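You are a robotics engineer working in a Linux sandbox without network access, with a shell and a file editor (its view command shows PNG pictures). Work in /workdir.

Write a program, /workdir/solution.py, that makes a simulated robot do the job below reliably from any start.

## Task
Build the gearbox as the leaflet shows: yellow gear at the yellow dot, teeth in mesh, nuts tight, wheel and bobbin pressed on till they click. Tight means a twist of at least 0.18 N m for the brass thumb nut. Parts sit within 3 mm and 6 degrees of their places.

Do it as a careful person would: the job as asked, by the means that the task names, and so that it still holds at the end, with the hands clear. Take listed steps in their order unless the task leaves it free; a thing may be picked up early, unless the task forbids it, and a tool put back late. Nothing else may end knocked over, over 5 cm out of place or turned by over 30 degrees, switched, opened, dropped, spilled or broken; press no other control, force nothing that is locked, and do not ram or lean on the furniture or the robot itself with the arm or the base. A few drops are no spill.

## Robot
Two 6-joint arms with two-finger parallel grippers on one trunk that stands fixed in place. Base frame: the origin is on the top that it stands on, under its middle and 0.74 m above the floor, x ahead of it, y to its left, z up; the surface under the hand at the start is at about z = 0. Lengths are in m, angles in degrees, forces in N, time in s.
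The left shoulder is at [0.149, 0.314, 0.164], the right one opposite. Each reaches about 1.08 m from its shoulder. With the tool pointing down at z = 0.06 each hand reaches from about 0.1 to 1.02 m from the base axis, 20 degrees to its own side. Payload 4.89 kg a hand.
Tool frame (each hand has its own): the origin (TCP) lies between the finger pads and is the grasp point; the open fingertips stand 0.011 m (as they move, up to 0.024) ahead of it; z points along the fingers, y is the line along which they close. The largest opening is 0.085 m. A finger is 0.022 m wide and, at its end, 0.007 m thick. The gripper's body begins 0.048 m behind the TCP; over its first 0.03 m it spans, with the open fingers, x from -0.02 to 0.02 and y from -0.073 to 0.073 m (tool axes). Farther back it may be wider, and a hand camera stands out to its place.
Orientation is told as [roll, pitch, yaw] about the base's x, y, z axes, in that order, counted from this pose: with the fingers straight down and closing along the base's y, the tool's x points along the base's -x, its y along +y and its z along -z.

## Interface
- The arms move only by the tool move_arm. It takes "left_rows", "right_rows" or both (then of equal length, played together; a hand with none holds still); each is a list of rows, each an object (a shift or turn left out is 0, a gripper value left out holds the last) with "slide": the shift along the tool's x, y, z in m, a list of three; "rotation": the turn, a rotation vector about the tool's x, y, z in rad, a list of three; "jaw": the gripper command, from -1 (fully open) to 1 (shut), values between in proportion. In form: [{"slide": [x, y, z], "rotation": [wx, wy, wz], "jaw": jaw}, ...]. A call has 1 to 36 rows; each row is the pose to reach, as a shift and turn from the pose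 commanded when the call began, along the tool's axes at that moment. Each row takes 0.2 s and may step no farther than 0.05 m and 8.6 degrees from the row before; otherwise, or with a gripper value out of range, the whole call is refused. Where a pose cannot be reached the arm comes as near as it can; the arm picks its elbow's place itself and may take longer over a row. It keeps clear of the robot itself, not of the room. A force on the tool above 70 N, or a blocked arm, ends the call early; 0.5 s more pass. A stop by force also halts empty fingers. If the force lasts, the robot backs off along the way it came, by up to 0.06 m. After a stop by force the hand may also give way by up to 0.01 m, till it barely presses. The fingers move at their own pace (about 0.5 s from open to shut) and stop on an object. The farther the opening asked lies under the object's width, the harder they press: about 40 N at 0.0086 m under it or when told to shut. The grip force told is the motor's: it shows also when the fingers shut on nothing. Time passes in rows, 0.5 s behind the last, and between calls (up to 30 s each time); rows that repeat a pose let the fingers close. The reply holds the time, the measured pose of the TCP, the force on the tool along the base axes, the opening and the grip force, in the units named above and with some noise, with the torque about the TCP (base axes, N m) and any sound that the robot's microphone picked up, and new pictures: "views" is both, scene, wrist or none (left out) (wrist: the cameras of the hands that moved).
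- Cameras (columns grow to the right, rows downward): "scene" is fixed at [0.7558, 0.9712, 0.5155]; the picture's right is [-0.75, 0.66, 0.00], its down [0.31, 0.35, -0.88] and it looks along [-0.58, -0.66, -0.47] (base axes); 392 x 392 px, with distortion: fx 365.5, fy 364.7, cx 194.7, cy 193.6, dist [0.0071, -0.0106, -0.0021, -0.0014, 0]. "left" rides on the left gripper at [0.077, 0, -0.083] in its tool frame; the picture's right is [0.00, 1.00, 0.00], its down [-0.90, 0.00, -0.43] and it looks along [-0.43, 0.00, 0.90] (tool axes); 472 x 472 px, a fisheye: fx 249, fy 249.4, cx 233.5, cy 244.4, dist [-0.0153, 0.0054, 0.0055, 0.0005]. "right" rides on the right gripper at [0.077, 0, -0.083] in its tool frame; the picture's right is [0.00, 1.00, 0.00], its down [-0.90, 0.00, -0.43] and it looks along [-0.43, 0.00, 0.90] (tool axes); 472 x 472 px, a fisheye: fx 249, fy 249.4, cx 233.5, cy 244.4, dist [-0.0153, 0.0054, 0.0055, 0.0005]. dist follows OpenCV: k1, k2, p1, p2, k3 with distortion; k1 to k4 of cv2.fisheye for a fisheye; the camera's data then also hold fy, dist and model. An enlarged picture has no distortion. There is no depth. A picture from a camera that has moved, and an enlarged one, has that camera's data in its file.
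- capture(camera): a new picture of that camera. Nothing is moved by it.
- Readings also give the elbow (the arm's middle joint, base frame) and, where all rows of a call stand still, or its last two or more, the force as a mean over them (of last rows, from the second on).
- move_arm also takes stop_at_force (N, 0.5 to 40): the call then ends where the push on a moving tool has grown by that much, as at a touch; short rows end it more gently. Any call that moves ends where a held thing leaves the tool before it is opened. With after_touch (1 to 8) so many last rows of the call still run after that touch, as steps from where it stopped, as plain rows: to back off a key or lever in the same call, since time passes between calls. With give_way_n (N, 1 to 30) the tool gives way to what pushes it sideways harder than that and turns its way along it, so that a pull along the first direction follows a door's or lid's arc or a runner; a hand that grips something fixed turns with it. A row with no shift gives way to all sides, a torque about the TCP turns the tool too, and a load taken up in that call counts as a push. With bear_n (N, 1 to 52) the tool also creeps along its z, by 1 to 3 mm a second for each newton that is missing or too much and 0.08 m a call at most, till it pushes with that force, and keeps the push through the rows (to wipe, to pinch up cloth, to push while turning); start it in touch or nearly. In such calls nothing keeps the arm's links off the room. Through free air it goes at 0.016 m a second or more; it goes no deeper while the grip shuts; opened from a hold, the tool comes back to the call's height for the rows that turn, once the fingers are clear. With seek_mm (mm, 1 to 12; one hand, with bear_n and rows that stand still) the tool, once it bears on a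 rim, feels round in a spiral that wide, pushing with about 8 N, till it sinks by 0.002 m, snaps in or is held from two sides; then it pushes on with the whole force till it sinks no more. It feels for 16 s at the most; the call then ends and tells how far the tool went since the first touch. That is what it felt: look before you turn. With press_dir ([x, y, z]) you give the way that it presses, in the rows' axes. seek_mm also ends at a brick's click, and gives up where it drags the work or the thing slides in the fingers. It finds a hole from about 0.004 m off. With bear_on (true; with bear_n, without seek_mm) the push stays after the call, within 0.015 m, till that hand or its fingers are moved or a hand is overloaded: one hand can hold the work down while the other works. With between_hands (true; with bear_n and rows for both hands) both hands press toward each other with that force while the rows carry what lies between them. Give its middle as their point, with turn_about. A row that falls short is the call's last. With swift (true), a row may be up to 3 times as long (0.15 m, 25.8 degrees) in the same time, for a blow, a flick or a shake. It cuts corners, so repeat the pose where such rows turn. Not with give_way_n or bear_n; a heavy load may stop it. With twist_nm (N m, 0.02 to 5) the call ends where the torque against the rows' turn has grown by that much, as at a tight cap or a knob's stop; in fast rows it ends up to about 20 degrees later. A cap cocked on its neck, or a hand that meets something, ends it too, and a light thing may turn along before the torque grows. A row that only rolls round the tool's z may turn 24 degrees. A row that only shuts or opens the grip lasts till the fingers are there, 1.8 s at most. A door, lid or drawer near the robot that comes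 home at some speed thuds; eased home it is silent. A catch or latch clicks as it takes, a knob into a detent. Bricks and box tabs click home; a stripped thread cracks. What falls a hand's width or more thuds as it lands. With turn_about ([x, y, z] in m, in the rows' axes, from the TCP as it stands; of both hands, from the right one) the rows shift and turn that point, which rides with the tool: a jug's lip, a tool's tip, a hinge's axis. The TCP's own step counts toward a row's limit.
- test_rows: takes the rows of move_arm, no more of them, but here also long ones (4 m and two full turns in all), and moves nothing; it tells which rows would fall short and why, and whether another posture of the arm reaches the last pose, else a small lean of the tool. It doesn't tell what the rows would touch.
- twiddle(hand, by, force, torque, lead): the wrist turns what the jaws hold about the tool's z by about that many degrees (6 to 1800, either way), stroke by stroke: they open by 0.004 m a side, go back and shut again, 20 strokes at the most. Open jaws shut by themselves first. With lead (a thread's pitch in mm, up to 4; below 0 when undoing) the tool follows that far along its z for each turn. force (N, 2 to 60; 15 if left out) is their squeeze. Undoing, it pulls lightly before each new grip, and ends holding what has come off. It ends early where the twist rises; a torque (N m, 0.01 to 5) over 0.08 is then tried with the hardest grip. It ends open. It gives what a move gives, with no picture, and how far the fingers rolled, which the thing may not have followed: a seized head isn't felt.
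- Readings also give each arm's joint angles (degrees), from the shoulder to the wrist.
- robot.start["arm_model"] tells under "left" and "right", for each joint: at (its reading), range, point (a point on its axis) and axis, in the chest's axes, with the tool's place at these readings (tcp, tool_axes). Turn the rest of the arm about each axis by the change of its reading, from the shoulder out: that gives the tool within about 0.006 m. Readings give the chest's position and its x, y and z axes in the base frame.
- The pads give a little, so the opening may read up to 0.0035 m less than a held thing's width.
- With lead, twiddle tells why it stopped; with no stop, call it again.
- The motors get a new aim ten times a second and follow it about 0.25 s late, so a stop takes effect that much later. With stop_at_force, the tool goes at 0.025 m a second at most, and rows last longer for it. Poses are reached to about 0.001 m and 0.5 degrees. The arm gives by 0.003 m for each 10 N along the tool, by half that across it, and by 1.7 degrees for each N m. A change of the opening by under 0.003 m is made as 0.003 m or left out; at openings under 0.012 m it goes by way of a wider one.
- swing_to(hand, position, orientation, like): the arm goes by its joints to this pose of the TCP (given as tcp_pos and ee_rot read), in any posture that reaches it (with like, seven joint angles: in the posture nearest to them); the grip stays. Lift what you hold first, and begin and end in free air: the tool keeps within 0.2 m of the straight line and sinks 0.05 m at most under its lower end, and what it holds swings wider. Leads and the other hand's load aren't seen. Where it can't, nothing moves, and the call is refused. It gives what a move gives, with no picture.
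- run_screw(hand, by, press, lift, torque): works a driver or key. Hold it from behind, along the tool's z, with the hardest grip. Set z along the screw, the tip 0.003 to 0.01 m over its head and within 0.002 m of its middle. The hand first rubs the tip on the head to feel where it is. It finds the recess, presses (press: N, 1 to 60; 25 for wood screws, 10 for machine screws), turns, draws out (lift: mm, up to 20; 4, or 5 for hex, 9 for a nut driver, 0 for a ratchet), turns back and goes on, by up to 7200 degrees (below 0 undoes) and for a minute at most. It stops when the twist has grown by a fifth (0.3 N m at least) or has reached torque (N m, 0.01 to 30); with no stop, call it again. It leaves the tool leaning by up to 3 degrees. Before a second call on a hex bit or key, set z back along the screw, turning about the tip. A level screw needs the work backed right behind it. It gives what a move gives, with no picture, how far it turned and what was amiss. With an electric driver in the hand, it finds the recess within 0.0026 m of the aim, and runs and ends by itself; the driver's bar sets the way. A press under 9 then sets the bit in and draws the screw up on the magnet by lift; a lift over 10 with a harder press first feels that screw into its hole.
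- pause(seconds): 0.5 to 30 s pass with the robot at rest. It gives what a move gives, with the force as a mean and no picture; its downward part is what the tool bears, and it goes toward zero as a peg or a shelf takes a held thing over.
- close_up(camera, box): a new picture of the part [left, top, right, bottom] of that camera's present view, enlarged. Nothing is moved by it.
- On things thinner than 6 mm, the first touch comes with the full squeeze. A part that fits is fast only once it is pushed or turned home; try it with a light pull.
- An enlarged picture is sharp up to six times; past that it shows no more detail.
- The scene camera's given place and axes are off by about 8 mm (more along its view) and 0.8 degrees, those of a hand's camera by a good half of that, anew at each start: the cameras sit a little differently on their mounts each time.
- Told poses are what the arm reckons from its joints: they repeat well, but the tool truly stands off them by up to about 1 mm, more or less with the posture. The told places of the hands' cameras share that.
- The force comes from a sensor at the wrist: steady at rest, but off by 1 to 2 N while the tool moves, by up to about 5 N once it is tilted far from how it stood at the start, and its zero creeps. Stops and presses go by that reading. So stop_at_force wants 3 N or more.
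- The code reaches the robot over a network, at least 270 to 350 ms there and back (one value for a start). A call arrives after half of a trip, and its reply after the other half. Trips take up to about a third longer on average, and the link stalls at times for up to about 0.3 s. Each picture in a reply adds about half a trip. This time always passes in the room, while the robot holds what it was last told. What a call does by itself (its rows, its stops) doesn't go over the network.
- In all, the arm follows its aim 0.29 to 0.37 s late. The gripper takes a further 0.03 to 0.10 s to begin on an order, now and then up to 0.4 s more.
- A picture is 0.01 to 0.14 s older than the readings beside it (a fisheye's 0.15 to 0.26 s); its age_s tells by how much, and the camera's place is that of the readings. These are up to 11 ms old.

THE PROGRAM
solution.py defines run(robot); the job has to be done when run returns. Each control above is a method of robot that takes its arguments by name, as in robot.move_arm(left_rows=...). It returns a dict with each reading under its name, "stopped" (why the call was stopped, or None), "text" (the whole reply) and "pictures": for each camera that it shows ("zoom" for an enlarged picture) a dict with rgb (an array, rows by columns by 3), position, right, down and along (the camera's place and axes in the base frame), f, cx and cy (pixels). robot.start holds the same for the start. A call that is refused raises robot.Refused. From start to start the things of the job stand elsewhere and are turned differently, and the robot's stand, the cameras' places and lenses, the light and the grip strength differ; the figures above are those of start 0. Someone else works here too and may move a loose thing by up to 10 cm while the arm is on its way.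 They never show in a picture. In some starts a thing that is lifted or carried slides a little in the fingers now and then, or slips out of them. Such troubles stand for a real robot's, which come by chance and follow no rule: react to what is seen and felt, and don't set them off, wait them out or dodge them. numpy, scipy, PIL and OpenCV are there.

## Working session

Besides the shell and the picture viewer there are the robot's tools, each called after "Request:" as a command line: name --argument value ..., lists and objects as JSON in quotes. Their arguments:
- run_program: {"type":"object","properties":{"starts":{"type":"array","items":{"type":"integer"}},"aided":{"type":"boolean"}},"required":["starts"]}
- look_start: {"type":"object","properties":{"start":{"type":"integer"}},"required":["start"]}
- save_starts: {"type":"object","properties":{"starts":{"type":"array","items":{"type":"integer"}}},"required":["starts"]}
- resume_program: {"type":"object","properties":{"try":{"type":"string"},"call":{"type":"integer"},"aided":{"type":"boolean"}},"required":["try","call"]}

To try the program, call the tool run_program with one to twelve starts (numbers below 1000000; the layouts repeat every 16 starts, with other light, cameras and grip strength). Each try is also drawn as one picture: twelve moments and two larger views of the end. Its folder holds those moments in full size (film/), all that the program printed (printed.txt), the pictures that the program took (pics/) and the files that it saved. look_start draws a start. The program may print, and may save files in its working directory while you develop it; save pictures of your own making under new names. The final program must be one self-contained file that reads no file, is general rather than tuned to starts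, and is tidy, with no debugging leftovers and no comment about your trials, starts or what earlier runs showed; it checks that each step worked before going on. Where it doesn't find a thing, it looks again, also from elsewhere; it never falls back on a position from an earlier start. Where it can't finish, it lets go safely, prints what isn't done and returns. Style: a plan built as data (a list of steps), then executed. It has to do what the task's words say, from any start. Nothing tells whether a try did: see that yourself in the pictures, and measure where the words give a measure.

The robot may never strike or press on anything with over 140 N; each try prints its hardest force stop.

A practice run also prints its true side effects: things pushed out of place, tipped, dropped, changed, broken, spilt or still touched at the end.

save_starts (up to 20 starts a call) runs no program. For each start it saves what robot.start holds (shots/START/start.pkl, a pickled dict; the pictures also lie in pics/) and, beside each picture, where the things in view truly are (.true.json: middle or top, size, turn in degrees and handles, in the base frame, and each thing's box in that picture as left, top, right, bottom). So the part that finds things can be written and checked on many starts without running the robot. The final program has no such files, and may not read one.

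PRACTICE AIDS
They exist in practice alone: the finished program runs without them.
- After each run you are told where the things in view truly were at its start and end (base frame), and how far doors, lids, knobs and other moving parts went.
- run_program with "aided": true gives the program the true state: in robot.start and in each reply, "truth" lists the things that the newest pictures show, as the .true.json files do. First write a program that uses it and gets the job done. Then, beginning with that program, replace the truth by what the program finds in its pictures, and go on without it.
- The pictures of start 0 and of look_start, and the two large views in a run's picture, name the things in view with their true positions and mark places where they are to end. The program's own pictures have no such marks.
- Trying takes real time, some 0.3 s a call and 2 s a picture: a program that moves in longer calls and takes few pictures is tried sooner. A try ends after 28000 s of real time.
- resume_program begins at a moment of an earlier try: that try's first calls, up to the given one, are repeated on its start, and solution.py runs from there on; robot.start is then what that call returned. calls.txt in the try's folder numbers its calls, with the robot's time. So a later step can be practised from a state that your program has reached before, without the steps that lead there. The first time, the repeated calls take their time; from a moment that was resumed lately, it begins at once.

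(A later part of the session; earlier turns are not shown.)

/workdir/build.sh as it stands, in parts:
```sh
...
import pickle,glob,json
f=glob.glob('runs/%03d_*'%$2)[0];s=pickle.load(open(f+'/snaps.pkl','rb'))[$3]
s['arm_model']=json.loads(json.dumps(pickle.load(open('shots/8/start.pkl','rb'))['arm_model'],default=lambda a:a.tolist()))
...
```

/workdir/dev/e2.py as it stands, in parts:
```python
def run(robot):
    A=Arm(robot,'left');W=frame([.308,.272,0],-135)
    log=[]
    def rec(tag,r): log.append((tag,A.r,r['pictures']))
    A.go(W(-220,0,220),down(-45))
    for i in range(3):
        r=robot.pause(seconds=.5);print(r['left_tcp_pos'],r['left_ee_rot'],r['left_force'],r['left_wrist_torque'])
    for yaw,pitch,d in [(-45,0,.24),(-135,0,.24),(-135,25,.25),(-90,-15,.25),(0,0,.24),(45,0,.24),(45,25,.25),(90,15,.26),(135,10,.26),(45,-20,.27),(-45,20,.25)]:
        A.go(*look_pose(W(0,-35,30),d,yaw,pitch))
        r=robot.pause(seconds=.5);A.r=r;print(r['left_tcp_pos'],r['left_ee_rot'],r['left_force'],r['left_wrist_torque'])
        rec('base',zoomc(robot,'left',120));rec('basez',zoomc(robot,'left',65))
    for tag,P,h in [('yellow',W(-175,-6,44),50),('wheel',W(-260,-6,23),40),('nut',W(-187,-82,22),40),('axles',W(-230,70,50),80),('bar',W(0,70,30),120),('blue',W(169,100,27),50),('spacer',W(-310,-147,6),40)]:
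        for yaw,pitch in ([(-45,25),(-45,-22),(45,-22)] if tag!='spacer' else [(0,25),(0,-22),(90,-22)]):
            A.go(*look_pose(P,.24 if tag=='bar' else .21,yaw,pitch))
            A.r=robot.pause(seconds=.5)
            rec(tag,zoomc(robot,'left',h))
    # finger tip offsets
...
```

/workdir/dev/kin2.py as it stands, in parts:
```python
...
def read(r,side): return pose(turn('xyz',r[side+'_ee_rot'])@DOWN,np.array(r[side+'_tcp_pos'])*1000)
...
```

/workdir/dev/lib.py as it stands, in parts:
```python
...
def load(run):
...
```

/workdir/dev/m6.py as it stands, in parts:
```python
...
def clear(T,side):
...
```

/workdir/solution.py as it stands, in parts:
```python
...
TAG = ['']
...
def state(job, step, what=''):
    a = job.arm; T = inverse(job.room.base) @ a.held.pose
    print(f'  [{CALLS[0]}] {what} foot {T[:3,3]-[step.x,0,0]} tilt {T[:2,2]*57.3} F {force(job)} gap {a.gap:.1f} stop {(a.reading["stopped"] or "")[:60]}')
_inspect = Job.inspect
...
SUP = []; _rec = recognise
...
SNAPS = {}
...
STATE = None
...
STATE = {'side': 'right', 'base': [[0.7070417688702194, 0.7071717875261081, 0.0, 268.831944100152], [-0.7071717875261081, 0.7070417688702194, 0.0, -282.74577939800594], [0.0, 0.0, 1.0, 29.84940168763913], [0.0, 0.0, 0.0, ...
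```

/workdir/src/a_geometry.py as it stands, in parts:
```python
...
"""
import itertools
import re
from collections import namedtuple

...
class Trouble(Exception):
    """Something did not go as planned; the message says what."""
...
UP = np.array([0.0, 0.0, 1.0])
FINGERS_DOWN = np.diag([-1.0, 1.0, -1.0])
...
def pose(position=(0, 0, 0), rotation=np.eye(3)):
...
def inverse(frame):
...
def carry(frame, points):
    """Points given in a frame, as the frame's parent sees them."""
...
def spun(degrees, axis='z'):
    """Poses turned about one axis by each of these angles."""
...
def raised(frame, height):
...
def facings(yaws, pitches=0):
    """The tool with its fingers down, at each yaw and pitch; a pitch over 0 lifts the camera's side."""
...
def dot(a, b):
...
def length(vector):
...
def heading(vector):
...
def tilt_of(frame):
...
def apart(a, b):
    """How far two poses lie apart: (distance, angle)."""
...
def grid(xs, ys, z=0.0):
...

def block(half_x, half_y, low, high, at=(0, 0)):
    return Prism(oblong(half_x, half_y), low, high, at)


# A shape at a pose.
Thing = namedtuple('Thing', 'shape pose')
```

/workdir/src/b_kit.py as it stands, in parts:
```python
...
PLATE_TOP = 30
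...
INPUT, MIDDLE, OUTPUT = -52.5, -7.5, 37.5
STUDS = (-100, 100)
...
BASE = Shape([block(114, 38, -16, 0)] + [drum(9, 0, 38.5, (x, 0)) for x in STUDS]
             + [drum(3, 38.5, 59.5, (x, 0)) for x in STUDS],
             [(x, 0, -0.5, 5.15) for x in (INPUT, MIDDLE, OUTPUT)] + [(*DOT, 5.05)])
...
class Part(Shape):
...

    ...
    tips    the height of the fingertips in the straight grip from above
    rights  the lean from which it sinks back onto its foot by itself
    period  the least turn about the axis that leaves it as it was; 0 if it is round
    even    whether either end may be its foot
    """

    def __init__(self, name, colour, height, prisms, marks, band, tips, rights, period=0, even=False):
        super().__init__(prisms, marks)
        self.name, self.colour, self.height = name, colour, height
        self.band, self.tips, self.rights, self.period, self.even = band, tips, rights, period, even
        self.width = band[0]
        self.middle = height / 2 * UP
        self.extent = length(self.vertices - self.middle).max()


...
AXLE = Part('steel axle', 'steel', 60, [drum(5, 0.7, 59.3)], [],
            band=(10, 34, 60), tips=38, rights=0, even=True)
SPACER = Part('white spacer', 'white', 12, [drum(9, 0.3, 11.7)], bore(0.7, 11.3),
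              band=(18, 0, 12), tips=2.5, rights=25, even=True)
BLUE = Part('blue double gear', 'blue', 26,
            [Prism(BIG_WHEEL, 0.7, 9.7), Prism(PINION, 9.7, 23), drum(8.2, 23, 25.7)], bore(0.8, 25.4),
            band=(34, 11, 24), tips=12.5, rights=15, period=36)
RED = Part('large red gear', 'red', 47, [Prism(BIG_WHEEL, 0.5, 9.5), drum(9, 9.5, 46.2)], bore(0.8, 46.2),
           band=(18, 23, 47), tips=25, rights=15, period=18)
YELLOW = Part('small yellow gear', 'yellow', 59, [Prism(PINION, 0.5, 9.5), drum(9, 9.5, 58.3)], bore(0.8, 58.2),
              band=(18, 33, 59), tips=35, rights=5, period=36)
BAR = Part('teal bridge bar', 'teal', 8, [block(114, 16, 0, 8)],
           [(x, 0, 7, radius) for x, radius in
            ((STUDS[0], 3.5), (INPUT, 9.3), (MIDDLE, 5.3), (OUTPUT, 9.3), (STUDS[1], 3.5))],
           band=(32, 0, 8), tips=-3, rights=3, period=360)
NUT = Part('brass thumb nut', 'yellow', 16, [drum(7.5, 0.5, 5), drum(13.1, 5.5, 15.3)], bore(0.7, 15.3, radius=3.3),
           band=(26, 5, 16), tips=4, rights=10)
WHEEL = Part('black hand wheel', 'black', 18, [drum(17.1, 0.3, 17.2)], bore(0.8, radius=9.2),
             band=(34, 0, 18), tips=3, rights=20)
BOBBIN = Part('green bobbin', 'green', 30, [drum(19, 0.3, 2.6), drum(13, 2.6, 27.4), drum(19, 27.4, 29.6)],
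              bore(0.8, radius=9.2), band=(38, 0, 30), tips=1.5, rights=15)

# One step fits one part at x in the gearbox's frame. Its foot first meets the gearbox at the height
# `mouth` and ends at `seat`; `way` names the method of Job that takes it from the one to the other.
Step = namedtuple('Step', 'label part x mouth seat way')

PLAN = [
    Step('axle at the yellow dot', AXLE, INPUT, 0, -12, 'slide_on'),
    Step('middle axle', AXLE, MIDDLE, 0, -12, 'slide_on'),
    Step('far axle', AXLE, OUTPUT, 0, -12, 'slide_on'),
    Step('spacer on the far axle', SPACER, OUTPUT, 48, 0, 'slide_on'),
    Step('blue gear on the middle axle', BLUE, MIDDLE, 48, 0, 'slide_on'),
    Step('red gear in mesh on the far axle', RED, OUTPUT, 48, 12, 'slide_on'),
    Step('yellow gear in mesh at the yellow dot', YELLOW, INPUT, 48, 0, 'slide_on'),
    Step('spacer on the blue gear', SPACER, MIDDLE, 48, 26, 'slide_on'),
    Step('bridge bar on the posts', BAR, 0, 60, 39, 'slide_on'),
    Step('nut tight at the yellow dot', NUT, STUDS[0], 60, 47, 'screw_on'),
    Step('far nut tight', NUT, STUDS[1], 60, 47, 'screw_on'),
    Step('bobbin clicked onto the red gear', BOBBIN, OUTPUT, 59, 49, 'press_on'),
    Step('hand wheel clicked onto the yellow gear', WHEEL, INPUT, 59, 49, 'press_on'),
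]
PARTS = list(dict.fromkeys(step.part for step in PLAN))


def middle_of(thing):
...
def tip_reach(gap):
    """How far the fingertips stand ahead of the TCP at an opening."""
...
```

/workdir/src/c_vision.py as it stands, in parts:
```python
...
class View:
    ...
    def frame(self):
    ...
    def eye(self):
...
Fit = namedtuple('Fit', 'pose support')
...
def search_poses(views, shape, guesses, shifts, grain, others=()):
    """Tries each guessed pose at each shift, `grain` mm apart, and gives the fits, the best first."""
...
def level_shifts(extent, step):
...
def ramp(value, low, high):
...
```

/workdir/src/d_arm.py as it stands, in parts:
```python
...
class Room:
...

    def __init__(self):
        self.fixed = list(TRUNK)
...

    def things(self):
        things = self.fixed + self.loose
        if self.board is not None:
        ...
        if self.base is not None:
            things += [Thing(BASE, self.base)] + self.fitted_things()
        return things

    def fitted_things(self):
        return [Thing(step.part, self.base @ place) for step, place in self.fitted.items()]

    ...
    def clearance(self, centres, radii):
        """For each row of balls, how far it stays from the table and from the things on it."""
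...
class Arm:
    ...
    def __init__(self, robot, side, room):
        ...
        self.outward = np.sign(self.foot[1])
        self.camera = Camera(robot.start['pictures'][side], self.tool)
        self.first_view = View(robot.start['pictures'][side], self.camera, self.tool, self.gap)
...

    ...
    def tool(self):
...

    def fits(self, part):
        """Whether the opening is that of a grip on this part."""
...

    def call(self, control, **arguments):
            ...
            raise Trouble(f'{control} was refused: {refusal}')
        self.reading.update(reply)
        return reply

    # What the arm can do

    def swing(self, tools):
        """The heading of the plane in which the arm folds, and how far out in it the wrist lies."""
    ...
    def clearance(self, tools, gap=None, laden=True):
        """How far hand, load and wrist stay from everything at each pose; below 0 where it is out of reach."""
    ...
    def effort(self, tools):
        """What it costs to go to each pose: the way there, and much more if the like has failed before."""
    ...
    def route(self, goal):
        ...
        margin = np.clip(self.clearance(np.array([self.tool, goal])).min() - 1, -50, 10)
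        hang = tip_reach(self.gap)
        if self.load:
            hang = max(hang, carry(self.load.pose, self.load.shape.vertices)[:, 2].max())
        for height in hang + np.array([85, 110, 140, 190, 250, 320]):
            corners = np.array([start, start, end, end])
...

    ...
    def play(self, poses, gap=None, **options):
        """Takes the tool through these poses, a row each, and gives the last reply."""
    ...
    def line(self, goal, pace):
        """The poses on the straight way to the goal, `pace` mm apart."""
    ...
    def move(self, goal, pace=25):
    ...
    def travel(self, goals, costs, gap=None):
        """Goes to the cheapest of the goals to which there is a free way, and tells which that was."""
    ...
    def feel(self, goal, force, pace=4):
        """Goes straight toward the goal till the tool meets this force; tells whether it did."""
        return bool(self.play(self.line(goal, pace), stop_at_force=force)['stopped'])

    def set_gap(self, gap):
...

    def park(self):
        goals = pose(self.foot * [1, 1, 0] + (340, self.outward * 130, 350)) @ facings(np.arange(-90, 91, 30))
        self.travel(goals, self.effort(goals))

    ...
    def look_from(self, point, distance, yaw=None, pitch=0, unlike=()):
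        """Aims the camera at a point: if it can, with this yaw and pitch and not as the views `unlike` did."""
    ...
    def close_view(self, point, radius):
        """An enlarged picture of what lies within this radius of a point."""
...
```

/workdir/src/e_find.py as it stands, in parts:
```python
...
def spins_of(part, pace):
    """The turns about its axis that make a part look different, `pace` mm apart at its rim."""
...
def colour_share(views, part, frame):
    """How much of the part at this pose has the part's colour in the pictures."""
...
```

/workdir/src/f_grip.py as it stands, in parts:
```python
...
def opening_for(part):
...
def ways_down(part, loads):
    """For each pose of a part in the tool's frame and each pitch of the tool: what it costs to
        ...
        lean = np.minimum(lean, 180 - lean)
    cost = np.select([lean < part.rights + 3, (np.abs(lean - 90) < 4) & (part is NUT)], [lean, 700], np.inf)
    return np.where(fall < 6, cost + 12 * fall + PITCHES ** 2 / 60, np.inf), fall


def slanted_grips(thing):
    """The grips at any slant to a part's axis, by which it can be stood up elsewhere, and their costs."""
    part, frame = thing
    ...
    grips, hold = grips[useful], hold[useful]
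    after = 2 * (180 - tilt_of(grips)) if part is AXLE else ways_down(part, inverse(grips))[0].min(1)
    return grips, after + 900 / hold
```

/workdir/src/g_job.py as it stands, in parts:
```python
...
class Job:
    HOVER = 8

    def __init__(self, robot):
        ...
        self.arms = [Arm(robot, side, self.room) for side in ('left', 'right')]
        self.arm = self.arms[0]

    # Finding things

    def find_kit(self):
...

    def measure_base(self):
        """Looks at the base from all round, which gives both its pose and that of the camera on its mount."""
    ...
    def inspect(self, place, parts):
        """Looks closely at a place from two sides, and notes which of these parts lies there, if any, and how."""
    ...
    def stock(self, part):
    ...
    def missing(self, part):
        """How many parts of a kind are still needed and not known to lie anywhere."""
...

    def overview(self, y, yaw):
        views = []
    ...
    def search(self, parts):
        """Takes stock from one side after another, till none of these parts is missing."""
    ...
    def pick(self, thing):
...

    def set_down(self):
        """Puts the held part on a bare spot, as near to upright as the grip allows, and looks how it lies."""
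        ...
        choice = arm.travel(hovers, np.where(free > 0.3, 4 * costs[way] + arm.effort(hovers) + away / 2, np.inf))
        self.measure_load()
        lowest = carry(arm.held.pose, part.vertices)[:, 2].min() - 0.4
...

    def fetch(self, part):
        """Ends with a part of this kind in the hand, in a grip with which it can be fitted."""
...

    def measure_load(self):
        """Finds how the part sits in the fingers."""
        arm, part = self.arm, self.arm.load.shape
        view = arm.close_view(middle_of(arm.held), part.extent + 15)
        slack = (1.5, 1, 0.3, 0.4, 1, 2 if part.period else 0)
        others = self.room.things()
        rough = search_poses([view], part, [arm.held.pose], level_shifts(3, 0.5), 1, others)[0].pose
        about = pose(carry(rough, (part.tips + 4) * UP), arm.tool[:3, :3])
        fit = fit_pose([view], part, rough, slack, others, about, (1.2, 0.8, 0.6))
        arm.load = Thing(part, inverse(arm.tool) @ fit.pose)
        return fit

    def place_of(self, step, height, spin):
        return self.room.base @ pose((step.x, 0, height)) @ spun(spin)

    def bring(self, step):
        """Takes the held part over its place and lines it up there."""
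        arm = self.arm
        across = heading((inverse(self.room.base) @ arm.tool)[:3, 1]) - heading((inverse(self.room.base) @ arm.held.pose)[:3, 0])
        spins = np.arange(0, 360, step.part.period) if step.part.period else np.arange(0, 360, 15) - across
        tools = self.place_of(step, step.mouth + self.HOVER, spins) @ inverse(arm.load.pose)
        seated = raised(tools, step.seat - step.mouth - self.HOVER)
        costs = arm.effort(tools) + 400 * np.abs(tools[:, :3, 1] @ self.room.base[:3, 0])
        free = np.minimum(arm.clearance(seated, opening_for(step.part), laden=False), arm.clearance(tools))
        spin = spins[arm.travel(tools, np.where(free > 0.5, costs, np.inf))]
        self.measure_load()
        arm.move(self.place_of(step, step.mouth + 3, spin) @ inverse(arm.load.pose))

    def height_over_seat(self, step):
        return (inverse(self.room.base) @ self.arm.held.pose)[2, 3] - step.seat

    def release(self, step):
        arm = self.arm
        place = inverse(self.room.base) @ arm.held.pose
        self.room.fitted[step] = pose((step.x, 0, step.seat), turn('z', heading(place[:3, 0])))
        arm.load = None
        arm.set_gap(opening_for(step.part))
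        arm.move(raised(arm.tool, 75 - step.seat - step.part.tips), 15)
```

```bash
cd /workdir; ls runs | tail -1; cut -c1-600 runs/015*/printed.txt | head -70
```

```text
015_start8
nut tight at the yellow dot
  [207] picked brass thumb nut slant 10 tool tilt 10 middle [-0.3  -0.1  18.58] gap 24.8
  [209] in hand: shift [-0.34  0.26  0.35] axis [-0.4   0.11 -0.07] support 0.76
  [216] inspect [ -46. -144.    8.] ['brass thumb nut'] -> [('brass thumb nut', array([ -45.39, -143.24,    7.85]), 0.0)] [0.8] 0.6
  [221] picked brass thumb nut slant 0 tool tilt 0 middle [ 0.09 -0.24 19.75] gap 26.0
  [223] in hand: shift [-0.48  0.46  0.03] axis [ 0.03  0.04 -0.  ] support 0.73
  [224] hover foot [ 0.14  0.68 62.67] tilt [-0.03  0.04] F [-1.34  0.07 -0.9 ] gap 26.0 stop 
  [225] felt foot [-0.01  0.54 52.67] tilt [-0.03  0.04] F [-1.06 -0.35  0.4 ] gap 26.0 stop stopped in row 5 (right hand): the force on the tool changed
   TEXT time: 462.1 |  {'stopped': "stopped in row 5 (right hand): the force on the tool changed by as much as was asked; the commanded pose now lies on the row's line, as far along as the tool got", 'time': 462.1, 'arm_model': {'left': {'at': [29.7, 22.24, 0.0, 69.43, 91.64, 90.01, 29.71], 'range': [[-170.0, 170.0], [-95.0, 112.0], [0.0, 0.0], [2.0, 164.0], [-66.0, 273.0], [-170.0, 170.0], [-175.0, 175.0]], 'point': [[0.06, 0.42, 0.0], [-0.0084, 0.3001, 0.0], [-0.0084, 0.3001, 0.0], [0.1963, 0.3342, 0.3934], [0.5366, 0.1401, 0.382], [0.4737, 0.0298, 0.382], [0.5606, -0.0197, 0.282]], 'axis': 
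   TEXT time: 513.3 |  {'stopped': None, 'time': 513.3, 'fingers rolled': 720.0, 'strokes': 5}
  [226] twiddled foot [-0.57  0.3  50.07] tilt [ 0.27 -0.37] F [-0.57  0.57  0.3 ] gap 38.8 stop 
   TEXT time: 565.1 |  {'stopped': None, 'time': 565.1, 'fingers rolled': 720.0, 'strokes': 5}
  [228] twiddled foot [-0.8   0.43 47.87] tilt [ 0.87 -0.76] F [-0.57  0.28  0.1 ] gap 38.8 stop 
   TEXT time: 617.5 |  {'stopped': None, 'time': 617.5, 'fingers rolled': 720.0, 'strokes': 5}
  [230] twiddled foot [-0.24  0.2  44.47] tilt [ 1.17 -1.16] F [-0.78  0.78  0.2 ] gap 38.4 stop 
  snap 233
far nut tight
  [238] picked brass thumb nut slant 0 tool tilt 0 middle [ 0.08 -0.47 19.55] gap 25.6
  [240] in hand: shift [-0.25  0.76  0.22] axis [-0.38  0.06  0.  ] support 0.73
  [241] hover foot [ 0.62  0.58 62.88] tilt [ 0.18 -0.14] F [-0.78  0.07 -0.8 ] gap 25.6 stop 
  [242] felt foot [ 0.13  0.65 52.68] tilt [ 0.18 -0.14] F [-1.48  0.35 -0.1 ] gap 25.6 stop stopped in row 5 (right hand): the force on the tool changed
   TEXT time: 638.3 |  {'stopped': "stopped in row 5 (right hand): the force on the tool changed by as much as was asked; the commanded pose now lies on the row's line, as far along as the tool got", 'time': 638.3, 'arm_model': {'left': {'at': [29.7, 22.24, 0.0, 69.43, 91.64, 90.01, 29.71], 'range': [[-170.0, 170.0], [-95.0, 112.0], [0.0, 0.0], [2.0, 164.0], [-66.0, 273.0], [-170.0, 170.0], [-175.0, 175.0]], 'point': [[0.06, 0.42, 0.0], [-0.0084, 0.3001, 0.0], [-0.0084, 0.3001, 0.0], [0.1963, 0.3342, 0.3934], [0.5366, 0.1401, 0.382], [0.4737, 0.0298, 0.382], [0.5606, -0.0197, 0.282]], 'axis': 
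   TEXT time: 689.6 |  {'stopped': None, 'time': 689.6, 'fingers rolled': 720.0, 'strokes': 6}
  [243] twiddled foot [ 0.01  0.24 49.68] tilt [-0.02  0.56] F [-0.57 -0.28  0.2 ] gap 39.2 stop 
   TEXT time: 742.6 |  {'stopped': None, 'time': 742.6, 'fingers rolled': 720.0, 'strokes': 6}
  [245] twiddled foot [ 0.43  0.43 47.28] tilt [-0.02  0.46] F [-1.13 -0.   -0.6 ] gap 37.6 stop 
   TEXT time: 795.6 |  {'stopped': None, 'time': 795.6, 'fingers rolled': 720.0, 'strokes': 6}
  [247] twiddled foot [ 0.44  0.29 44.18] tilt [-0.33  0.76] F [-1.13  0.14  0.1 ] gap 37.6 stop 
  snap 250
bobbin clicked onto the red gear
  [255] picked green bobbin slant 0 tool tilt 0 middle [ 0.21 -0.43 10.35] gap 37.2
  [257] in hand: shift [-0.42  0.61  0.  ] axis [-0.03 -0.07 -0.  ] support 0.57
  [258] hover foot [-0.04 -0.6  62.5 ] tilt [ 0.23 -0.27] F [-0.92  0.07  0.4 ] gap 37.2 stop 
  [259] felt foot [ 0.46  0.03 50.3 ] tilt [ 0.23 -0.27] F [-1.27 -0.71  0.7 ] gap 37.2 stop stopped in row 6 (right hand): the force on the tool changed
   TEXT time: 816.9 |  {'stopped': "stopped in row 6 (right hand): the force on the tool changed by as much as was asked; the commanded pose now lies on the row's line, as far along as the tool got", 'time': 816.9, 'arm_model': {'left': {'at': [29.7, 22.24, 0.0, 69.43, 91.64, 90.01, 29.71], 'range': [[-170.0, 170.0], [-95.0, 112.0], [0.0, 0.0], [2.0, 164.0], [-66.0, 273.0], [-170.0, 170.0], [-175.0, 175.0]], 'point': [[0.06, 0.42, 0.0], [-0.0084, 0.3001, 0.0], [-0.0084, 0.3001, 0.0], [0.1963, 0.3342, 0.3934], [0.5366, 0.1401, 0.382], [0.4737, 0.0298, 0.382], [0.5606, -0.0197, 0.282]], 'axis': 
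   TEXT time: 818.7 |  {'stopped': "stopped in row 5 (right hand): the force on the tool changed by as much as was asked; the commanded pose now lies on the row's line, as far along as the tool got", 'time': 818.7}
  [260] pressed foot [ 0.6   0.31 50.3 ] tilt [ 0.23 -0.27] F [-0.92 -0.07  1.8 ] gap 37.2 stop stopped in row 5 (right hand): the force on the tool changed
   TEXT time: 821.5 |  {'stopped': "stopped in row 7 (right hand): the force on the tool changed by as much as was asked; the commanded pose now lies on the row's line, as far along as the tool got", 'time': 821.5, 'heard': 'snap'}
  [262] pressed foot [ 0.62 -0.14 49.1 ] tilt [ 0.03 -0.37] F [-0.35  0.35 -0.9 ] gap 37.2 stop stopped in row 7 (right hand): the force on the tool changed
   TEXT time: 824.7 |  {'stopped': "stopped in row 10 (right hand): the force on the tool changed by as much as was asked; the commanded pose now lies on the row's line, as far along as the tool got", 'time': 824.7}
  [264] pressed foot [ 1.46 -0.08 48.9 ] tilt [-0.27 -0.17] F [-0.35  0.64  2.1 ] gap 37.2 stop stopped in row 10 (right hand): the force on the tool change
  snap 267
hand wheel clicked onto the yellow gear
  [273] picked black hand wheel slant 0 tool tilt 0 middle [ 0.47 -1.26 18.14] gap 33.6
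  [275] in hand: shift [-0.41  1.56  0.6 ] axis [ 0.11 -0.11 -0.  ] support 0.66
  [276] hover foot [-0.6  -0.1  62.51] tilt [-0.09  0.01] F [-1.06 -0.64 -0.7 ] gap 33.6 stop 
  [277] felt foot [-0.6   0.13 49.91] tilt [-0.09  0.11] F [-1.13 -0.28  1.2 ] gap 33.6 stop stopped in row 6 (right hand): the force on the tool changed
   TEXT time: 849.8 |  {'stopped': "stopped in row 6 (right hand): the force on the tool changed by as much as was asked; the commanded pose now lies on the row's line, as far along as the tool got", 'time': 849.8, 'arm_model': {'left': {'at': [29.7, 22.24, 0.0, 69.43, 91.64, 90.01, 29.71], 'range': [[-170.0, 170.0], [-95.0, 112.0], [0.0, 0.0], [2.0, 164.0], [-66.0, 273.0], [-170.0, 170.0], [-175.0, 175.0]], 'point': [[0.06, 0.42, 0.0], [-0.0084, 0.3001, 0.0], [-0.0084, 0.3001, 0.0], [0.1963, 0.3342, 0.3934], [0.5366, 0.1401, 0.382], [0.4737, 0.0298, 0.382], [0.5606, -0.0197, 0.282]], 'axis': 
   TEXT time: 851.6 |  {'stopped': "stopped in row 5 (right hand): the force on the tool changed by as much as was asked; the commanded pose now lies on the row's line, as far along as the tool got", 'time': 851.6, 'heard': 'snap'}
  [278] pressed foot [-0.36  0.56 48.61] tilt [0.01 0.11] F [-2.05 -0.35 -1.3 ] gap 33.6 stop stopped in row 5 (right hand): the force on the tool changed
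   TEXT time: 854.2 |  {'stopped': "stopped in row 7 (right hand): the force on the tool changed by as much as was asked; the commanded pose now lies on the row's line, as far along as the tool got", 'time': 854.2}
  [280] pressed foot [ 0.04  0.49 48.51] tilt [-0.09  0.11] F [-1.84 -0.71  1.  ] gap 33.6 stop stopped in row 7 (right hand): the force on the tool changed
   TEXT time: 857.9 |  {'stopped': "stopped in row 12 (right hand): the force on the tool changed by as much as was asked; the commanded pose now lies on the row's line, as far along as the tool got", 'time': 857.9}
  [282] pressed foot [ 0.51  0.91 42.31] tilt [-0.19  0.11] F [-0.99 -0.99  1.  ] gap 33.6 stop stopped in row 12 (right hand): the force on the tool change
  snap 285
```

```bash
cd /workdir && sed -n '1,3p;26,33p' runs/015_start8/calls.txt; python3 - <<'E'
p='src/b_kit.py';s=open(p).read()
s=s.replace('''    rights  the lean from which it sinks back onto its foot by itself
''','''    rights  the lean from which it sinks back onto its foot by itself
    slant   the largest angle between its axis and the fingers with which it is fitted
''').replace('''    even    whether either end may be its foot
''','''    even    whether either end may be its foot
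    lies    whether it can be laid on its side, with its axis level
''').replace('''    def __init__(self, name, colour, height, prisms, marks, band, tips, rights, period=0, even=False):
        super().__init__(prisms, marks)
        self.name, self.colour, self.height = name, colour, height
        self.band, self.tips, self.rights, self.period, self.even = band, tips, rights, period, even
''','''    def __init__(self, name, colour, height, prisms, marks, band, tips, rights,
                 slant=30, period=0, even=False, lies=False):
        super().__init__(prisms, marks)
        self.name, self.colour, self.height, self.band, self.tips = name, colour, height, band, tips
        self.rights, self.slant, self.period, self.even, self.lies = rights, slant, period, even, lies
''').replace("rights=0, even=True)","rights=0, slant=62, even=True, lies=True)").replace("tips=4, rights=10)","tips=4, rights=10, slant=3, lies=True)").replace("tips=3, rights=20)","tips=3, rights=20, lies=True)").replace("tips=1.5, rights=15)","tips=1.5, rights=15, lies=True)")
a=s.index('# One step fits');b=s.index('PARTS = list')
s=s[:a]+'''# One step fits one part at x in the gearbox's frame. Its foot first meets the gearbox at the height
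# `mouth` and slides down to `rest`; the method of Job named in `finish` takes it on to `seat`.
Step = namedtuple('Step', 'label part x mouth rest seat finish')

PLAN = [
    Step('axle at the yellow dot', AXLE, INPUT, 0, -12, -12, None),
    Step('middle axle', AXLE, MIDDLE, 0, -12, -12, None),
    Step('far axle', AXLE, OUTPUT, 0, -12, -12, None),
    Step('spacer on the far axle', SPACER, OUTPUT, 48, 0, 0, None),
    Step('blue gear on the middle axle', BLUE, MIDDLE, 48, 0, 0, None),
    Step('red gear in mesh on the far axle', RED, OUTPUT, 48, 12, 12, None),
    Step('yellow gear in mesh at the yellow dot', YELLOW, INPUT, 48, 0, 0, None),
    Step('spacer on the blue gear', SPACER, MIDDLE, 48, 26, 26, None),
    Step('bridge bar on the posts', BAR, 0, 60, 38.7, 38.7, None),
    Step('nut tight at the yellow dot', NUT, STUDS[0], 60, 52.7, 47, 'tighten'),
    Step('far nut tight', NUT, STUDS[1], 60, 52.7, 47, 'tighten'),
    Step('bobbin clicked onto the red gear', BOBBIN, OUTPUT, 59, 50.2, 49, 'press_home'),
    Step('hand wheel clicked onto the yellow gear', WHEEL, INPUT, 59, 50.2, 49, 'press_home'),
]
'''+s[b:]
s=s.replace("PARTS = list(dict.fromkeys(step.part for step in PLAN))\n","PARTS = list(dict.fromkeys(step.part for step in PLAN))\nTIGHT = 0.18  # N m\n")
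open(p,'w').write(s)

p='src/f_grip.py';s=open(p).read()
s=s.replace("cost = np.select([lean < part.rights + 3, (np.abs(lean - 90) < 4) & (part is NUT)], [lean, 700], np.inf)",
"cost = np.select([lean < part.rights + 3, (np.abs(lean - 90) < 4) & part.lies], [lean, 700], 1500 + 5 * lean)")
s=s.replace('''    after = 2 * (180 - tilt_of(grips)) if part is AXLE else ways_down(part, inverse(grips))[0].min(1)
    return grips, after + 900 / hold
''','''    slant = 180 - tilt_of(grips)
    restaging = 100 + ways_down(part, inverse(grips))[0].min(1)
    return grips, np.where(slant < part.slant, slant ** 2 / 30, restaging) + 900 / hold
''').replace('"""The grips at any slant to a part\'s axis, by which it can be stood up elsewhere, and their costs."""','"""The grips at any slant to a part\'s axis, and their costs with what has to follow them."""')
open(p,'w').write(s)

p='src/d_arm.py';s=open(p).read()
s=s.replace('''        self.reading.update(reply)
        return reply
''','''        self.reading.update(reply)
        if self.load and ('left the tool' in (reply.get('stopped') or '') or self.gap < 4):
            name, self.load = self.load.shape.name, None
            raise Trouble(f'the {name} slipped out of the fingers')
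        return reply
''').replace('''    def park(self):
''','''    def rise(self, height):
        """Goes straight up, if need be, till fingertips and load are at least this high."""
        self.aim = self.tool
        lack = height - (self.aim[2, 3] - self.hang())
        if lack > 1:
            self.move(raised(self.aim, lack), 15)

    def park(self):
''').replace('''        hang = tip_reach(self.gap)
        if self.load:
            hang = max(hang, carry(self.load.pose, self.load.shape.vertices)[:, 2].max())
        for height in hang + np.array''','''        for height in self.hang() + np.array''').replace('''    def fits(self, part):''','''    def hang(self):
        """How far the fingertips or the load stand ahead of the TCP."""
        ahead = carry(self.load.pose, self.load.shape.vertices)[:, 2].max() if self.load else 0
        return max(ahead, tip_reach(self.gap))

    def fits(self, part):''')
open(p,'w').write(s)

p='src/g_job.py';s=open(p).read()
s=s.replace("        self.arm = self.arms[0]\n","        self.arm = self.arms[0]\n        self.last_seen = None\n        self.done = []\n")
a=s.index('    def fetch(self, part)')
s=s[:a]+'''    def measure_load(self):
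        """Finds how the part sits in the fingers, in which it may have slid or swung."""
        arm, (part, held) = self.arm, self.arm.held
        views, others = [arm.close_view(middle_of(arm.held), part.extent + 15)], self.room.things()
        axes, spin = arm.tool[:3, :3], 2 if part.period else 0
        pivot = pose(carry(held, (part.tips + 4) * UP), axes)
        rough = search_poses(views, part, [held], level_shifts(3, 0.5) @ axes.T, 1, others)[0].pose
        fit = fit_pose(views, part, rough, (1.5, 1, 0.3, 0.4, 1, spin), others, pivot, (1.2, 0.8, 0.6))
        if fit.support < 0.5 or abs(dot(fit.pose[:3, 3] - held[:3, 3], axes[:, 0])) > 1.4:
            swings = pivot @ spun(np.arange(-42, 43, 3), 'y') @ inverse(pivot) @ held
            slides = grid(np.arange(-10, 11), np.arange(-5, 18)).reshape(-1, 3)[:, [0, 2, 1]] @ axes.T
            fits = [fit_pose(views, part, rough.pose, (2, 1, 4, 0.4, 4, spin), others, pivot)
                    for rough in search_poses(views, part, swings, slides, 1.5, others)[:4]]
            fit = max([fit] + fits, key=lambda fit: fit.support)
        if fit.support > 0.3:
            arm.load = Thing(part, inverse(arm.tool) @ fit.pose)
        return fit.support > 0.3

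    # Fitting parts

    def place_of(self, step, height, spin=0):
        return self.room.base @ pose((step.x, 0, height)) @ spun(spin)

    def on_gearbox(self, frame):
        return inverse(self.room.base) @ frame

    def approaches(self, step):
        """The spins with which the held part can be fitted, the tool's poses above its place, and their costs.
        Gears go on with a tooth toward +x, so that they mesh."""
        arm, part = self.arm, step.part
        across = heading(inverse(arm.load.pose)[:3, 1])
        spins = np.arange(0, 360, part.period) if part.period else np.arange(0, 360, 15) - across
        tools = self.place_of(step, step.mouth + self.HOVER, spins) @ inverse(arm.load.pose)
        seated = raised(tools, step.rest - step.mouth - self.HOVER)
        costs = arm.effort(tools) + 400 * np.abs(self.on_gearbox(tools)[:, 0, 1])
        free = np.minimum(arm.clearance(seated, opening_for(part), laden=False), arm.clearance(tools))
        return spins, tools, np.where((free > 0.5) & (180 - tilt_of(arm.load.pose) < part.slant + 3), costs, np.inf)

    def bring(self, step):
        """Fetches the part, grips it anew till it can be fitted, and lines it up over its place."""
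        arm, part = self.arm, step.part
        for _ in range(6):
            if not arm.load:
                self.search([part])
                if not self.stock(part):
                    raise Trouble(f'no {part.name} is to be seen')
                self.pick(min(self.stock(part), key=lambda thing: length(middle_of(thing) - arm.tool[:3, 3])))
            spins, tools, costs = self.approaches(step)
            if costs.min() < np.inf:
                choice = arm.travel(tools, costs)
                self.last_seen = middle_of(arm.held)
                if self.measure_load() and self.approaches(step)[2].min() < np.inf:
                    goal = self.place_of(step, step.mouth + 3, spins[choice]) @ inverse(arm.load.pose)
                    arm.move(goal, 8)
                    return
            self.set_down()
        raise Trouble(f'no good grip on the {part.name} was found')

    def sight(self, step, views):
        """The best fit of the step's part anywhere on the axis of its place."""
        part, others = step.part, self.room.things(step)
        heights = np.outer(np.arange(-3, step.mouth + 4 - step.seat), UP)
        spins = np.eye(4)[None] if part is BAR else spins_of(part, 1.5)
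        rough = search_poses(views, part, self.place_of(step, step.seat) @ spins, heights, 1.5, others)[0].pose
        fit = fit_pose(views, part, rough, (0.4, 0.4, 2, 0.3, 0.3, 2 if part.period else 0), others)
        return Fit(fit.pose, fit.support * ramp(colour_share(views, part, fit.pose), 0.05, 0.3))

    def lower(self, step):
        """Lets the held part slide down to its rest, and eases it on where it catches."""
        arm = self.arm
        for _ in range(5):
            if not arm.feel(raised(arm.aim, step.rest - 6 - self.on_gearbox(arm.held.pose)[2, 3]), 8):
                raise Trouble(f'the {step.part.name} came to no rest')
            height = self.on_gearbox(arm.held.pose)[2, 3] - step.rest
            if height > 1.5:
                fit = self.sight(step, [arm.close_view(middle_of(arm.held), step.part.extent + 20)])
                height = self.on_gearbox(fit.pose)[2, 3] - step.rest if fit.support > 0.45 else height
            if height < 1.5:
                return
            if step.part in (RED, YELLOW) and height < 15:
                axis = pose(arm.held.pose[:3, 3])
                arm.move(raised(arm.aim, 2))
                arm.move(axis @ spun(0.3 * step.part.period) @ inverse(axis) @ arm.aim)
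            else:
                arm.play(np.array([arm.aim] * 3), bear_n=9, seek_mm=5, press_dir=list(-arm.aim[2, :3]))
        raise Trouble(f'the {step.part.name} does not go on')

    def release(self, step):
        arm = self.arm
        arm.load = None
        arm.set_gap(opening_for(step.part))
        arm.rise(self.CLEAR)

    def review(self, step):
        """Looks at the step's place, notes what is there, and gives the part's height; None if it is not there."""
        arm, part = self.arm, step.part
        middle = carry(self.place_of(step, step.rest), part.middle)
        self.room.fitted.pop(step, None)
        views = []
        for _ in range(3):
            if views or length((arm.tool[:3, 3] - middle)[:2]) > 20:
                arm.look_from(middle, max(190, 2 * part.extent), unlike=views)
            views.append(arm.close_view(middle, part.extent + 25))
            fit = self.sight(step, views[-2:])
            height = self.on_gearbox(fit.pose)[2, 3]
            if fit.support > 0.4 and step.seat - 2 < height < step.rest + 2:
                spin = heading(self.on_gearbox(fit.pose)[:3, 0])
                self.room.fitted[step] = self.on_gearbox(self.place_of(step, max(height, step.seat), spin))
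                return height
        if fit.support > 0.45:
            self.room.loose.append(Thing(part, fit.pose))
        return None

    def straight_over(self, step, height, gap):
        """Brings the fingertips, pointing down, to a height on the axis of the step's place."""
        arm = self.arm
        tools = self.place_of(step, height + tip_reach(gap)) @ facings(np.arange(0, 360, 15))
        arm.travel(tools, np.where(arm.clearance(tools, gap) > 0.5, arm.effort(tools), np.inf), gap)

    def tighten(self, step):
        """Runs the nut down its stud and makes sure that it stands the twist asked for."""
        arm = self.arm
        self.straight_over(step, self.CLEAR - PLATE_TOP, opening_for(NUT))
        for _ in range(6):
            yaw = heading((self.on_gearbox(arm.tool) @ pose(rotation=FINGERS_DOWN))[:3, 0])
            arm.move(self.place_of(step, step.seat + 6 + tip_reach(NUT.width)) @ facings(yaw)[0], 8)
            reply = arm.call('twiddle', hand=arm.side, by=1260, force=15, torque=1.6 * TIGHT, lead=1.0)
            arm.aim = arm.tool
            if reply['stopped'] and self.stands_twist():
                break
        else:
            raise Trouble('the nut does not get tight')
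        arm.rise(self.CLEAR)
        height = self.review(step)
        if height is None or height > step.seat + 2.5:
            raise Trouble('the nut is not down on the bar')

    def stands_twist(self):
        """Whether the nut between the fingers stays put under more than the twist asked for."""
        arm = self.arm
        arm.set_gap(0)
        start = arm.tool
        held = arm.fits(NUT) and arm.play(arm.aim @ spun(np.arange(0.5, 12, 0.5)), twist_nm=1.3 * TIGHT)['stopped']
        turned = apart(arm.tool, start)[1]
        arm.set_gap(opening_for(NUT))
        return bool(held) and turned < 8

    def press_home(self, step):
        """Presses on the part's top with the shut fingers, harder each time, till it clicks."""
        arm = self.arm
        top = step.rest + step.part.height
        self.straight_over(step, top + 6, 0)
        for force in (16, 28, 40, 40):
            reply = arm.play(arm.line(raised(arm.aim, -26), 1.5), stop_at_force=force)
            if reply.get('heard'):
                break
        arm.rise(self.room.base[2, 3] + top + 25)
        arm.set_gap(50)
        if self.review(step) is None or not reply.get('heard'):
            raise Trouble(f'the {step.part.name} did not click home')

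    # Carrying out the plan

    def recover(self, step):
        """Gets the hand clear after trouble, and finds out what has become of the step's part."""
        arm = self.arm
        arm.aim = arm.tool
        if not arm.load:
            arm.set_gap(arm.gap + 13)
        arm.rise(self.CLEAR)
        if arm.load or self.missing(step.part) < 1 and step not in self.room.fitted:
            return
        if length((self.last_seen - self.place_of(step, 0)[:3, 3])[:2]) < 20:
            self.review(step)
        if self.missing(step.part) > 0:
            self.inspect(self.last_seen, [step.part])

    def carry_out(self, step):
        for attempt in range(self.TRIES):
            try:
                if attempt:
                    self.recover(step)
                if step not in self.room.fitted:
                    self.bring(step)
                    self.lower(step)
                    self.release(step)
                    if self.review(step) is None:
                        raise Trouble(f'the {step.part.name} is not in its place')
                if step.finish:
                    getattr(self, step.finish)(step)
                self.done.append(step)
                return
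            except Trouble as trouble:
                print(f'{step.label}: {trouble}')
        raise Trouble(f'gave up after {self.TRIES} tries')

    def prepare(self):
        self.find_kit()
        self.measure_base()
        self.search(PARTS)

    def leave(self):
        """Lets go of whatever is held, without dropping it, and takes the hand away."""
        arm = self.arm
        for action in (self.set_down, self.let_go):
            if arm.load:
                with contextlib.suppress(Trouble):
                    arm.rise(self.CLEAR)
                    action()
        with contextlib.suppress(Trouble):
            if not arm.load:
                arm.set_gap(arm.gap + 13)
            arm.rise(self.CLEAR)
            arm.park()

    def let_go(self):
        self.arm.feel(raised(self.arm.aim, -self.arm.aim[2, 3]), 5)
        self.arm.load = None


def run(robot):
    job = Job(robot)
    try:
        job.prepare()
        for step in PLAN:
            job.carry_out(step)
    except Trouble as trouble:
        print(f'Stopped: {trouble}')
    finally:
        job.leave()
    undone = [step.label for step in PLAN if step not in job.done]
    print('Not done: ' + ', '.join(undone) if undone else 'The gearbox is built.')
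'''
s=s.replace("    HOVER = 8\n","    HOVER = 8  # how far over its mouth a held part is measured\n    CLEAR = 105  # a height above all of the gearbox\n    TRIES = 8\n")
open(p,'w').write(s)
p='src/d_arm.py';s=open(p).read()
s=s.replace("    def things(self):\n","    def things(self, but=None):\n").replace("[Thing(BASE, self.base)] + self.fitted_things()\n        return things","[Thing(BASE, self.base)] + self.fitted_things(but)\n        return things").replace('''    def fitted_things(self):
        return [Thing(step.part, self.base @ place) for step, place in self.fitted.items()]''','''    def fitted_things(self, but=None):
        return [Thing(step.part, self.base @ place) for step, place in self.fitted.items() if step is not but]''')
open(p,'w').write(s)
p='src/a_geometry.py';s=open(p).read()
s=s.replace("import itertools\nimport re\n","import contextlib\nimport itertools\n").replace("\n\n\n\ndef block","\n\n\ndef block")
open(p,'w').write(s)
E
cat > dev/debug.py <<'E'

# ===== development only =====
import pickle, time, traceback, sys
np.set_printoptions(suppress=True, linewidth=200, precision=1)
LOG = []; CALLS = [0]; TAG = ['']; SUP = []; SNAPS = {}; JOB = []; STATE = None; SHOW = [False]
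def note(*a): print(f'  [{CALLS[0]}]', *a)
def wrap_(owner, name):
    def deco(f):
        old = getattr(owner, name); setattr(owner, name, lambda *a, **k: f(old, *a, **k))
    return deco
def six(T): return np.r_[T[:3, 3], Rotation.from_matrix(T[:3, :3]).as_rotvec(degrees=True)]
@wrap_(Arm, 'call')
def _(old, self, control, **a):
    CALLS[0] += 1; r = old(self, control, **a)
    for k, p in (r.get('pictures') or {}).items():
        LOG.append(dict(n=CALLS[0], pic=p, tool=self.tool, gap=self.gap, side=self.side, load=self.load and (self.load.shape.name, self.load.pose), tag=TAG[0],
                        loose=[(t.shape.name, t.pose) for t in self.room.loose], fitted={PLAN.index(s): p for s, p in self.room.fitted.items()}))
    if control == 'twiddle' or r.get('heard') or {'twist_nm', 'seek_mm'} & set(a) or (r['stopped'] and 'stop_at_force' not in a) or a.get('stop_at_force', 0) > 12:
        note(control, {k: v for k, v in a.items() if 'rows' not in k and k != 'hand'}, {k: r[k] for k in r if 'left' not in k and 'right' not in k and 'chest' not in k and k not in ('text', 'pictures', 'arm_model')},
             'Tz', r[self.side + '_wrist_torque'][2], 'tool', carry(inverse(self.room.base), self.tool[:3, 3]) if self.room.base is not None else '')
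    return r
def save(job):
    pickle.dump(dict(log=LOG, gains=job.arm.camera.gains, base=job.room.base, board=job.room.board, mount=job.arm.camera.mount, side=job.arm.side), open('log.pkl', 'wb'))
_rec = recognise
def recognise(*a):
    f = _rec(*a); SUP.append(round(float(f.support), 2)); return f
@wrap_(Job, 'inspect')
def _(old, self, place, parts):
    TAG[0] = ('inspect', place, [p.name for p in parts]); SUP.clear(); r = old(self, place, parts)
    note('inspect', np.round(place[:2]), parts[0].name, '->', *[f'{x.shape.name} {middle_of(x)} tilt {tilt_of(x.pose):.0f}' for x in r], SUP); return r
@wrap_(Job, 'overview')
def _(old, self, *a):
    TAG[0] = 'overview'; note('overview', a); return old(self, *a)
@wrap_(Job, 'measure_base')
def _(old, self):
    TAG[0] = 'base'; old(self); note('base', six(self.room.base), 'mount', six(self.arm.camera.mount))
@wrap_(Job, 'pick')
def _(old, self, thing):
    TAG[0] = 'pick'; old(self, thing); L = self.arm.load.pose
    note(f'picked {thing.shape.name} slant {180 - tilt_of(L):.0f} tool {180 - tilt_of(self.arm.tool):.0f} middle {carry(L, thing.shape.middle)} gap {self.arm.gap:.1f}')
_fit = fit_pose
def fit_pose(*a, **k):
    f = _fit(*a, **k); FITS.append(round(f.support, 2)); return f
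FITS = []
@wrap_(Job, 'measure_load')
def _(old, self):
    TAG[0] = 'load'; b = self.arm.load.pose; FITS.clear(); r = old(self); L = self.arm.load.pose
    note(f'in hand: shift {L[:3, 3] - b[:3, 3]} turn {six(L @ inverse(b))[3:]} {FITS}'); return r
@wrap_(Job, 'sight')
def _(old, self, step, views):
    f = old(self, step, views); T = self.on_gearbox(f.pose)
    note(f'sight {T[:3, 3] - [step.x, 0, step.seat]} spin {heading(T[:3, 0]):.0f} support {f.support:.2f}'); return f
@wrap_(Job, 'review')
def _(old, self, step):
    TAG[0] = ('review', PLAN.index(step)); return old(self, step)
@wrap_(Job, 'lower')
def _(old, self, step):
    TAG[0] = ('lower', PLAN.index(step)); old(self, step); note(f'lowered {self.on_gearbox(self.arm.held.pose)[:3, 3] - [step.x, 0, step.rest]}')
@wrap_(Job, 'set_down')
def _(old, self):
    note('set down'); old(self)
@wrap_(Job, 'carry_out')
def _(old, job, step):
    if step in job.done: return
    r = job.room; print(f'{step.label} (snap {CALLS[0]}, t {job.arm.reading["time"]:.0f})')
    SNAPS[CALLS[0]] = dict(side=job.arm.side, base=r.base.tolist(), board=r.board.tolist(), mount=job.arm.camera.mount.tolist(), gains=job.arm.camera.gains.tolist(),
        loose=[(t.shape.name, t.pose.tolist()) for t in r.loose], fitted={PLAN.index(s): p.tolist() for s, p in r.fitted.items()}, calls=CALLS[0])
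    pickle.dump(SNAPS, open('snaps.pkl', 'wb')); old(job, step)
@wrap_(Job, '__init__')
def _(old, job, robot):
    JOB.append(job)
    if not STATE: return old(job, robot)
    class Stand:
        def __getattr__(s, k): return getattr(robot, k)
    t = Stand(); t.start = dict(robot.start); t.start['pictures'] = {side: robot.capture(camera=side)['pictures'][side] for side in ('left', 'right')}
    old(job, t); s = STATE; P = {x.name: x for x in PARTS}; r = job.room
    job.arm = [a for a in job.arms if a.side == s['side']][0]; r.base = np.array(s['base']); r.board = np.array(s['board'])
    job.arm.camera.mount = np.array(s['mount']); job.arm.camera.gains = np.array(s['gains'], np.float32); CALLS[0] = s['calls'] + 2
    r.loose = [Thing(P[n], np.array(p)) for n, p in s['loose']]; r.fitted = {PLAN[i]: np.array(p) for i, p in s['fitted'].items()}
    job.done = list(r.fitted); job.prepare = lambda: None
_run = run
def run(robot):
    try: _run(robot)
    except Exception: traceback.print_exc(file=sys.stdout)
    save(JOB[0]); print('.' * 1500)
E
echo > dev/x0.py
cat > dev/x5.py <<'E'
@wrap_(Job, 'carry_out')
def _(old, job, step):
    if step is PLAN[9]: job.done.remove(step); job.last_seen = job.place_of(step, 0)[:3, 3]
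    if step is PLAN[10]: return
    old(job, step)
E
sed -i "/^s\['arm_model'\]/d" build.sh; ./build.sh x5 15 233
```

```text
1 9.1 s move_arm
2 13.1 s move_arm
3 13.4 s close_up
26 53.6 s move_arm
27 53.9 s close_up
28 57.0 s move_arm
29 57.3 s close_up
30 66.5 s move_arm
31 66.8 s close_up
32 69.7 s move_arm
33 70.0 s close_up
1627 solution.py
```

Request:
resume_program --try "015_start8" --call 233

```text
start 8: the program ran to its end; ended at 1164 s after 186 calls; force stops 1, the hardest at 107 N; side effects: none; picture: runs/016_start8/film.png
truly, at the start (base frame, m): steel axle middle [0.148, -0.014, 0.048], turned -45.0 degrees; steel axle middle [0.18, -0.046, 0.048], turned -45.0 degrees; steel axle middle [0.212, -0.078, 0.048], turned -45.0 degrees; small yellow gear middle [0.166, -0.138, 0.044], turned -45.0 degrees; blue double gear middle [0.463, -0.35, 0.027], turned -45.0 degrees; white spacer middle [0.289, -0.476, 0.006], turned -92.0 degrees; white spacer middle [0.091, -0.134, 0.02], turned 96.0 degrees; large red gear middle [0.468, -0.454, 0.038], turned -45.0 degrees; teal bridge bar middle [0.343, -0.209, 0.03], turned -45.0 degrees; brass thumb nut middle [0.111, -0.214, 0.022], turned 131.0 degrees; brass thumb nut middle [0.398, -0.498, 0.022], turned 27.0 degrees; black hand wheel middle [0.106, -0.078, 0.023], turned -45.0 degrees; green bobbin middle [0.541, -0.399, 0.029], turned -45.0 degrees; gearbox leaflet middle [0.431, -0.064, 0.133], turned -46.0 degrees
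truly, at the end (base frame, m): steel axle middle [0.324, -0.524, 0.043], turned -138.0 degrees; small yellow gear middle [0.323, -0.479, 0.057], turned 27.0 degrees; blue double gear middle [0.324, -0.524, 0.038], turned 13.0 degrees; white spacer middle [0.323, -0.525, 0.057], turned 121.0 degrees; large red gear middle [0.324, -0.57, 0.058], turned 77.0 degrees; teal bridge bar middle [0.323, -0.533, 0.067], turned -89.0 degrees; brass thumb nut middle [0.32, -0.433, 0.085], turned 49.0 degrees; brass thumb nut middle [0.395, -0.485, 0.022], turned 26.0 degrees; black hand wheel middle [0.107, -0.061, 0.023], turned -46.0 degrees; green bobbin middle [0.322, -0.571, 0.086], turned 108.0 degrees; gearbox base middle [0.324, -0.531, 0.047], turned -89.0 degrees
{'bear_n': 9, 'seek_mm': 5, 'press_dir': [np.float64(-0.012217000835247169), np.float64(0.013961138336885733), np.float64(0.9998279009444224)]} {'stopped': None, 'time': 1130.2} Tz -0.02 tool [ 53.9 -13.2  78.9]
  [411] sight [ 0.5 -0.9 11.6] spin 0 support 0.10
  [412] move_arm {'bear_n': 9, 'seek_mm': 5, 'press_dir': [np.float64(-0.012217000835247169), np.float64(0.013961138336885733), np.float64(0.9998279009444224)]} {'stopped': None, 'time': 1149.3} Tz -0.02 tool [ 57.2 -17.9  79.2]
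bobbin clicked onto the red gear: the green bobbin does not go on
Stopped: gave up after 8 tries
  [413] set down
  [414] move_arm {} {'stopped': 'stopped in row 11 (right hand): the force on the tool passed its limit at 107 N (the readings are from after the stop); the commanded pose is now the measured one', 'time': 1154.5, 'stops so far': '1, the hardest at 107 N'} Tz -0.03 tool [ 244.7 -168.5   66. ]
Not done: far nut tight, bobbin clicked onto the red gear, hand wheel clicked onto the yellow gear
............................................................................................................................................................................................................................................................................................................................................................................................................................................................................................................................................................................................................................................................................................................................................................................................................................................................................................................................................................................................................................................................................................................................................................................................................................................................................................................................................................................................................................................................................................................................................................
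```

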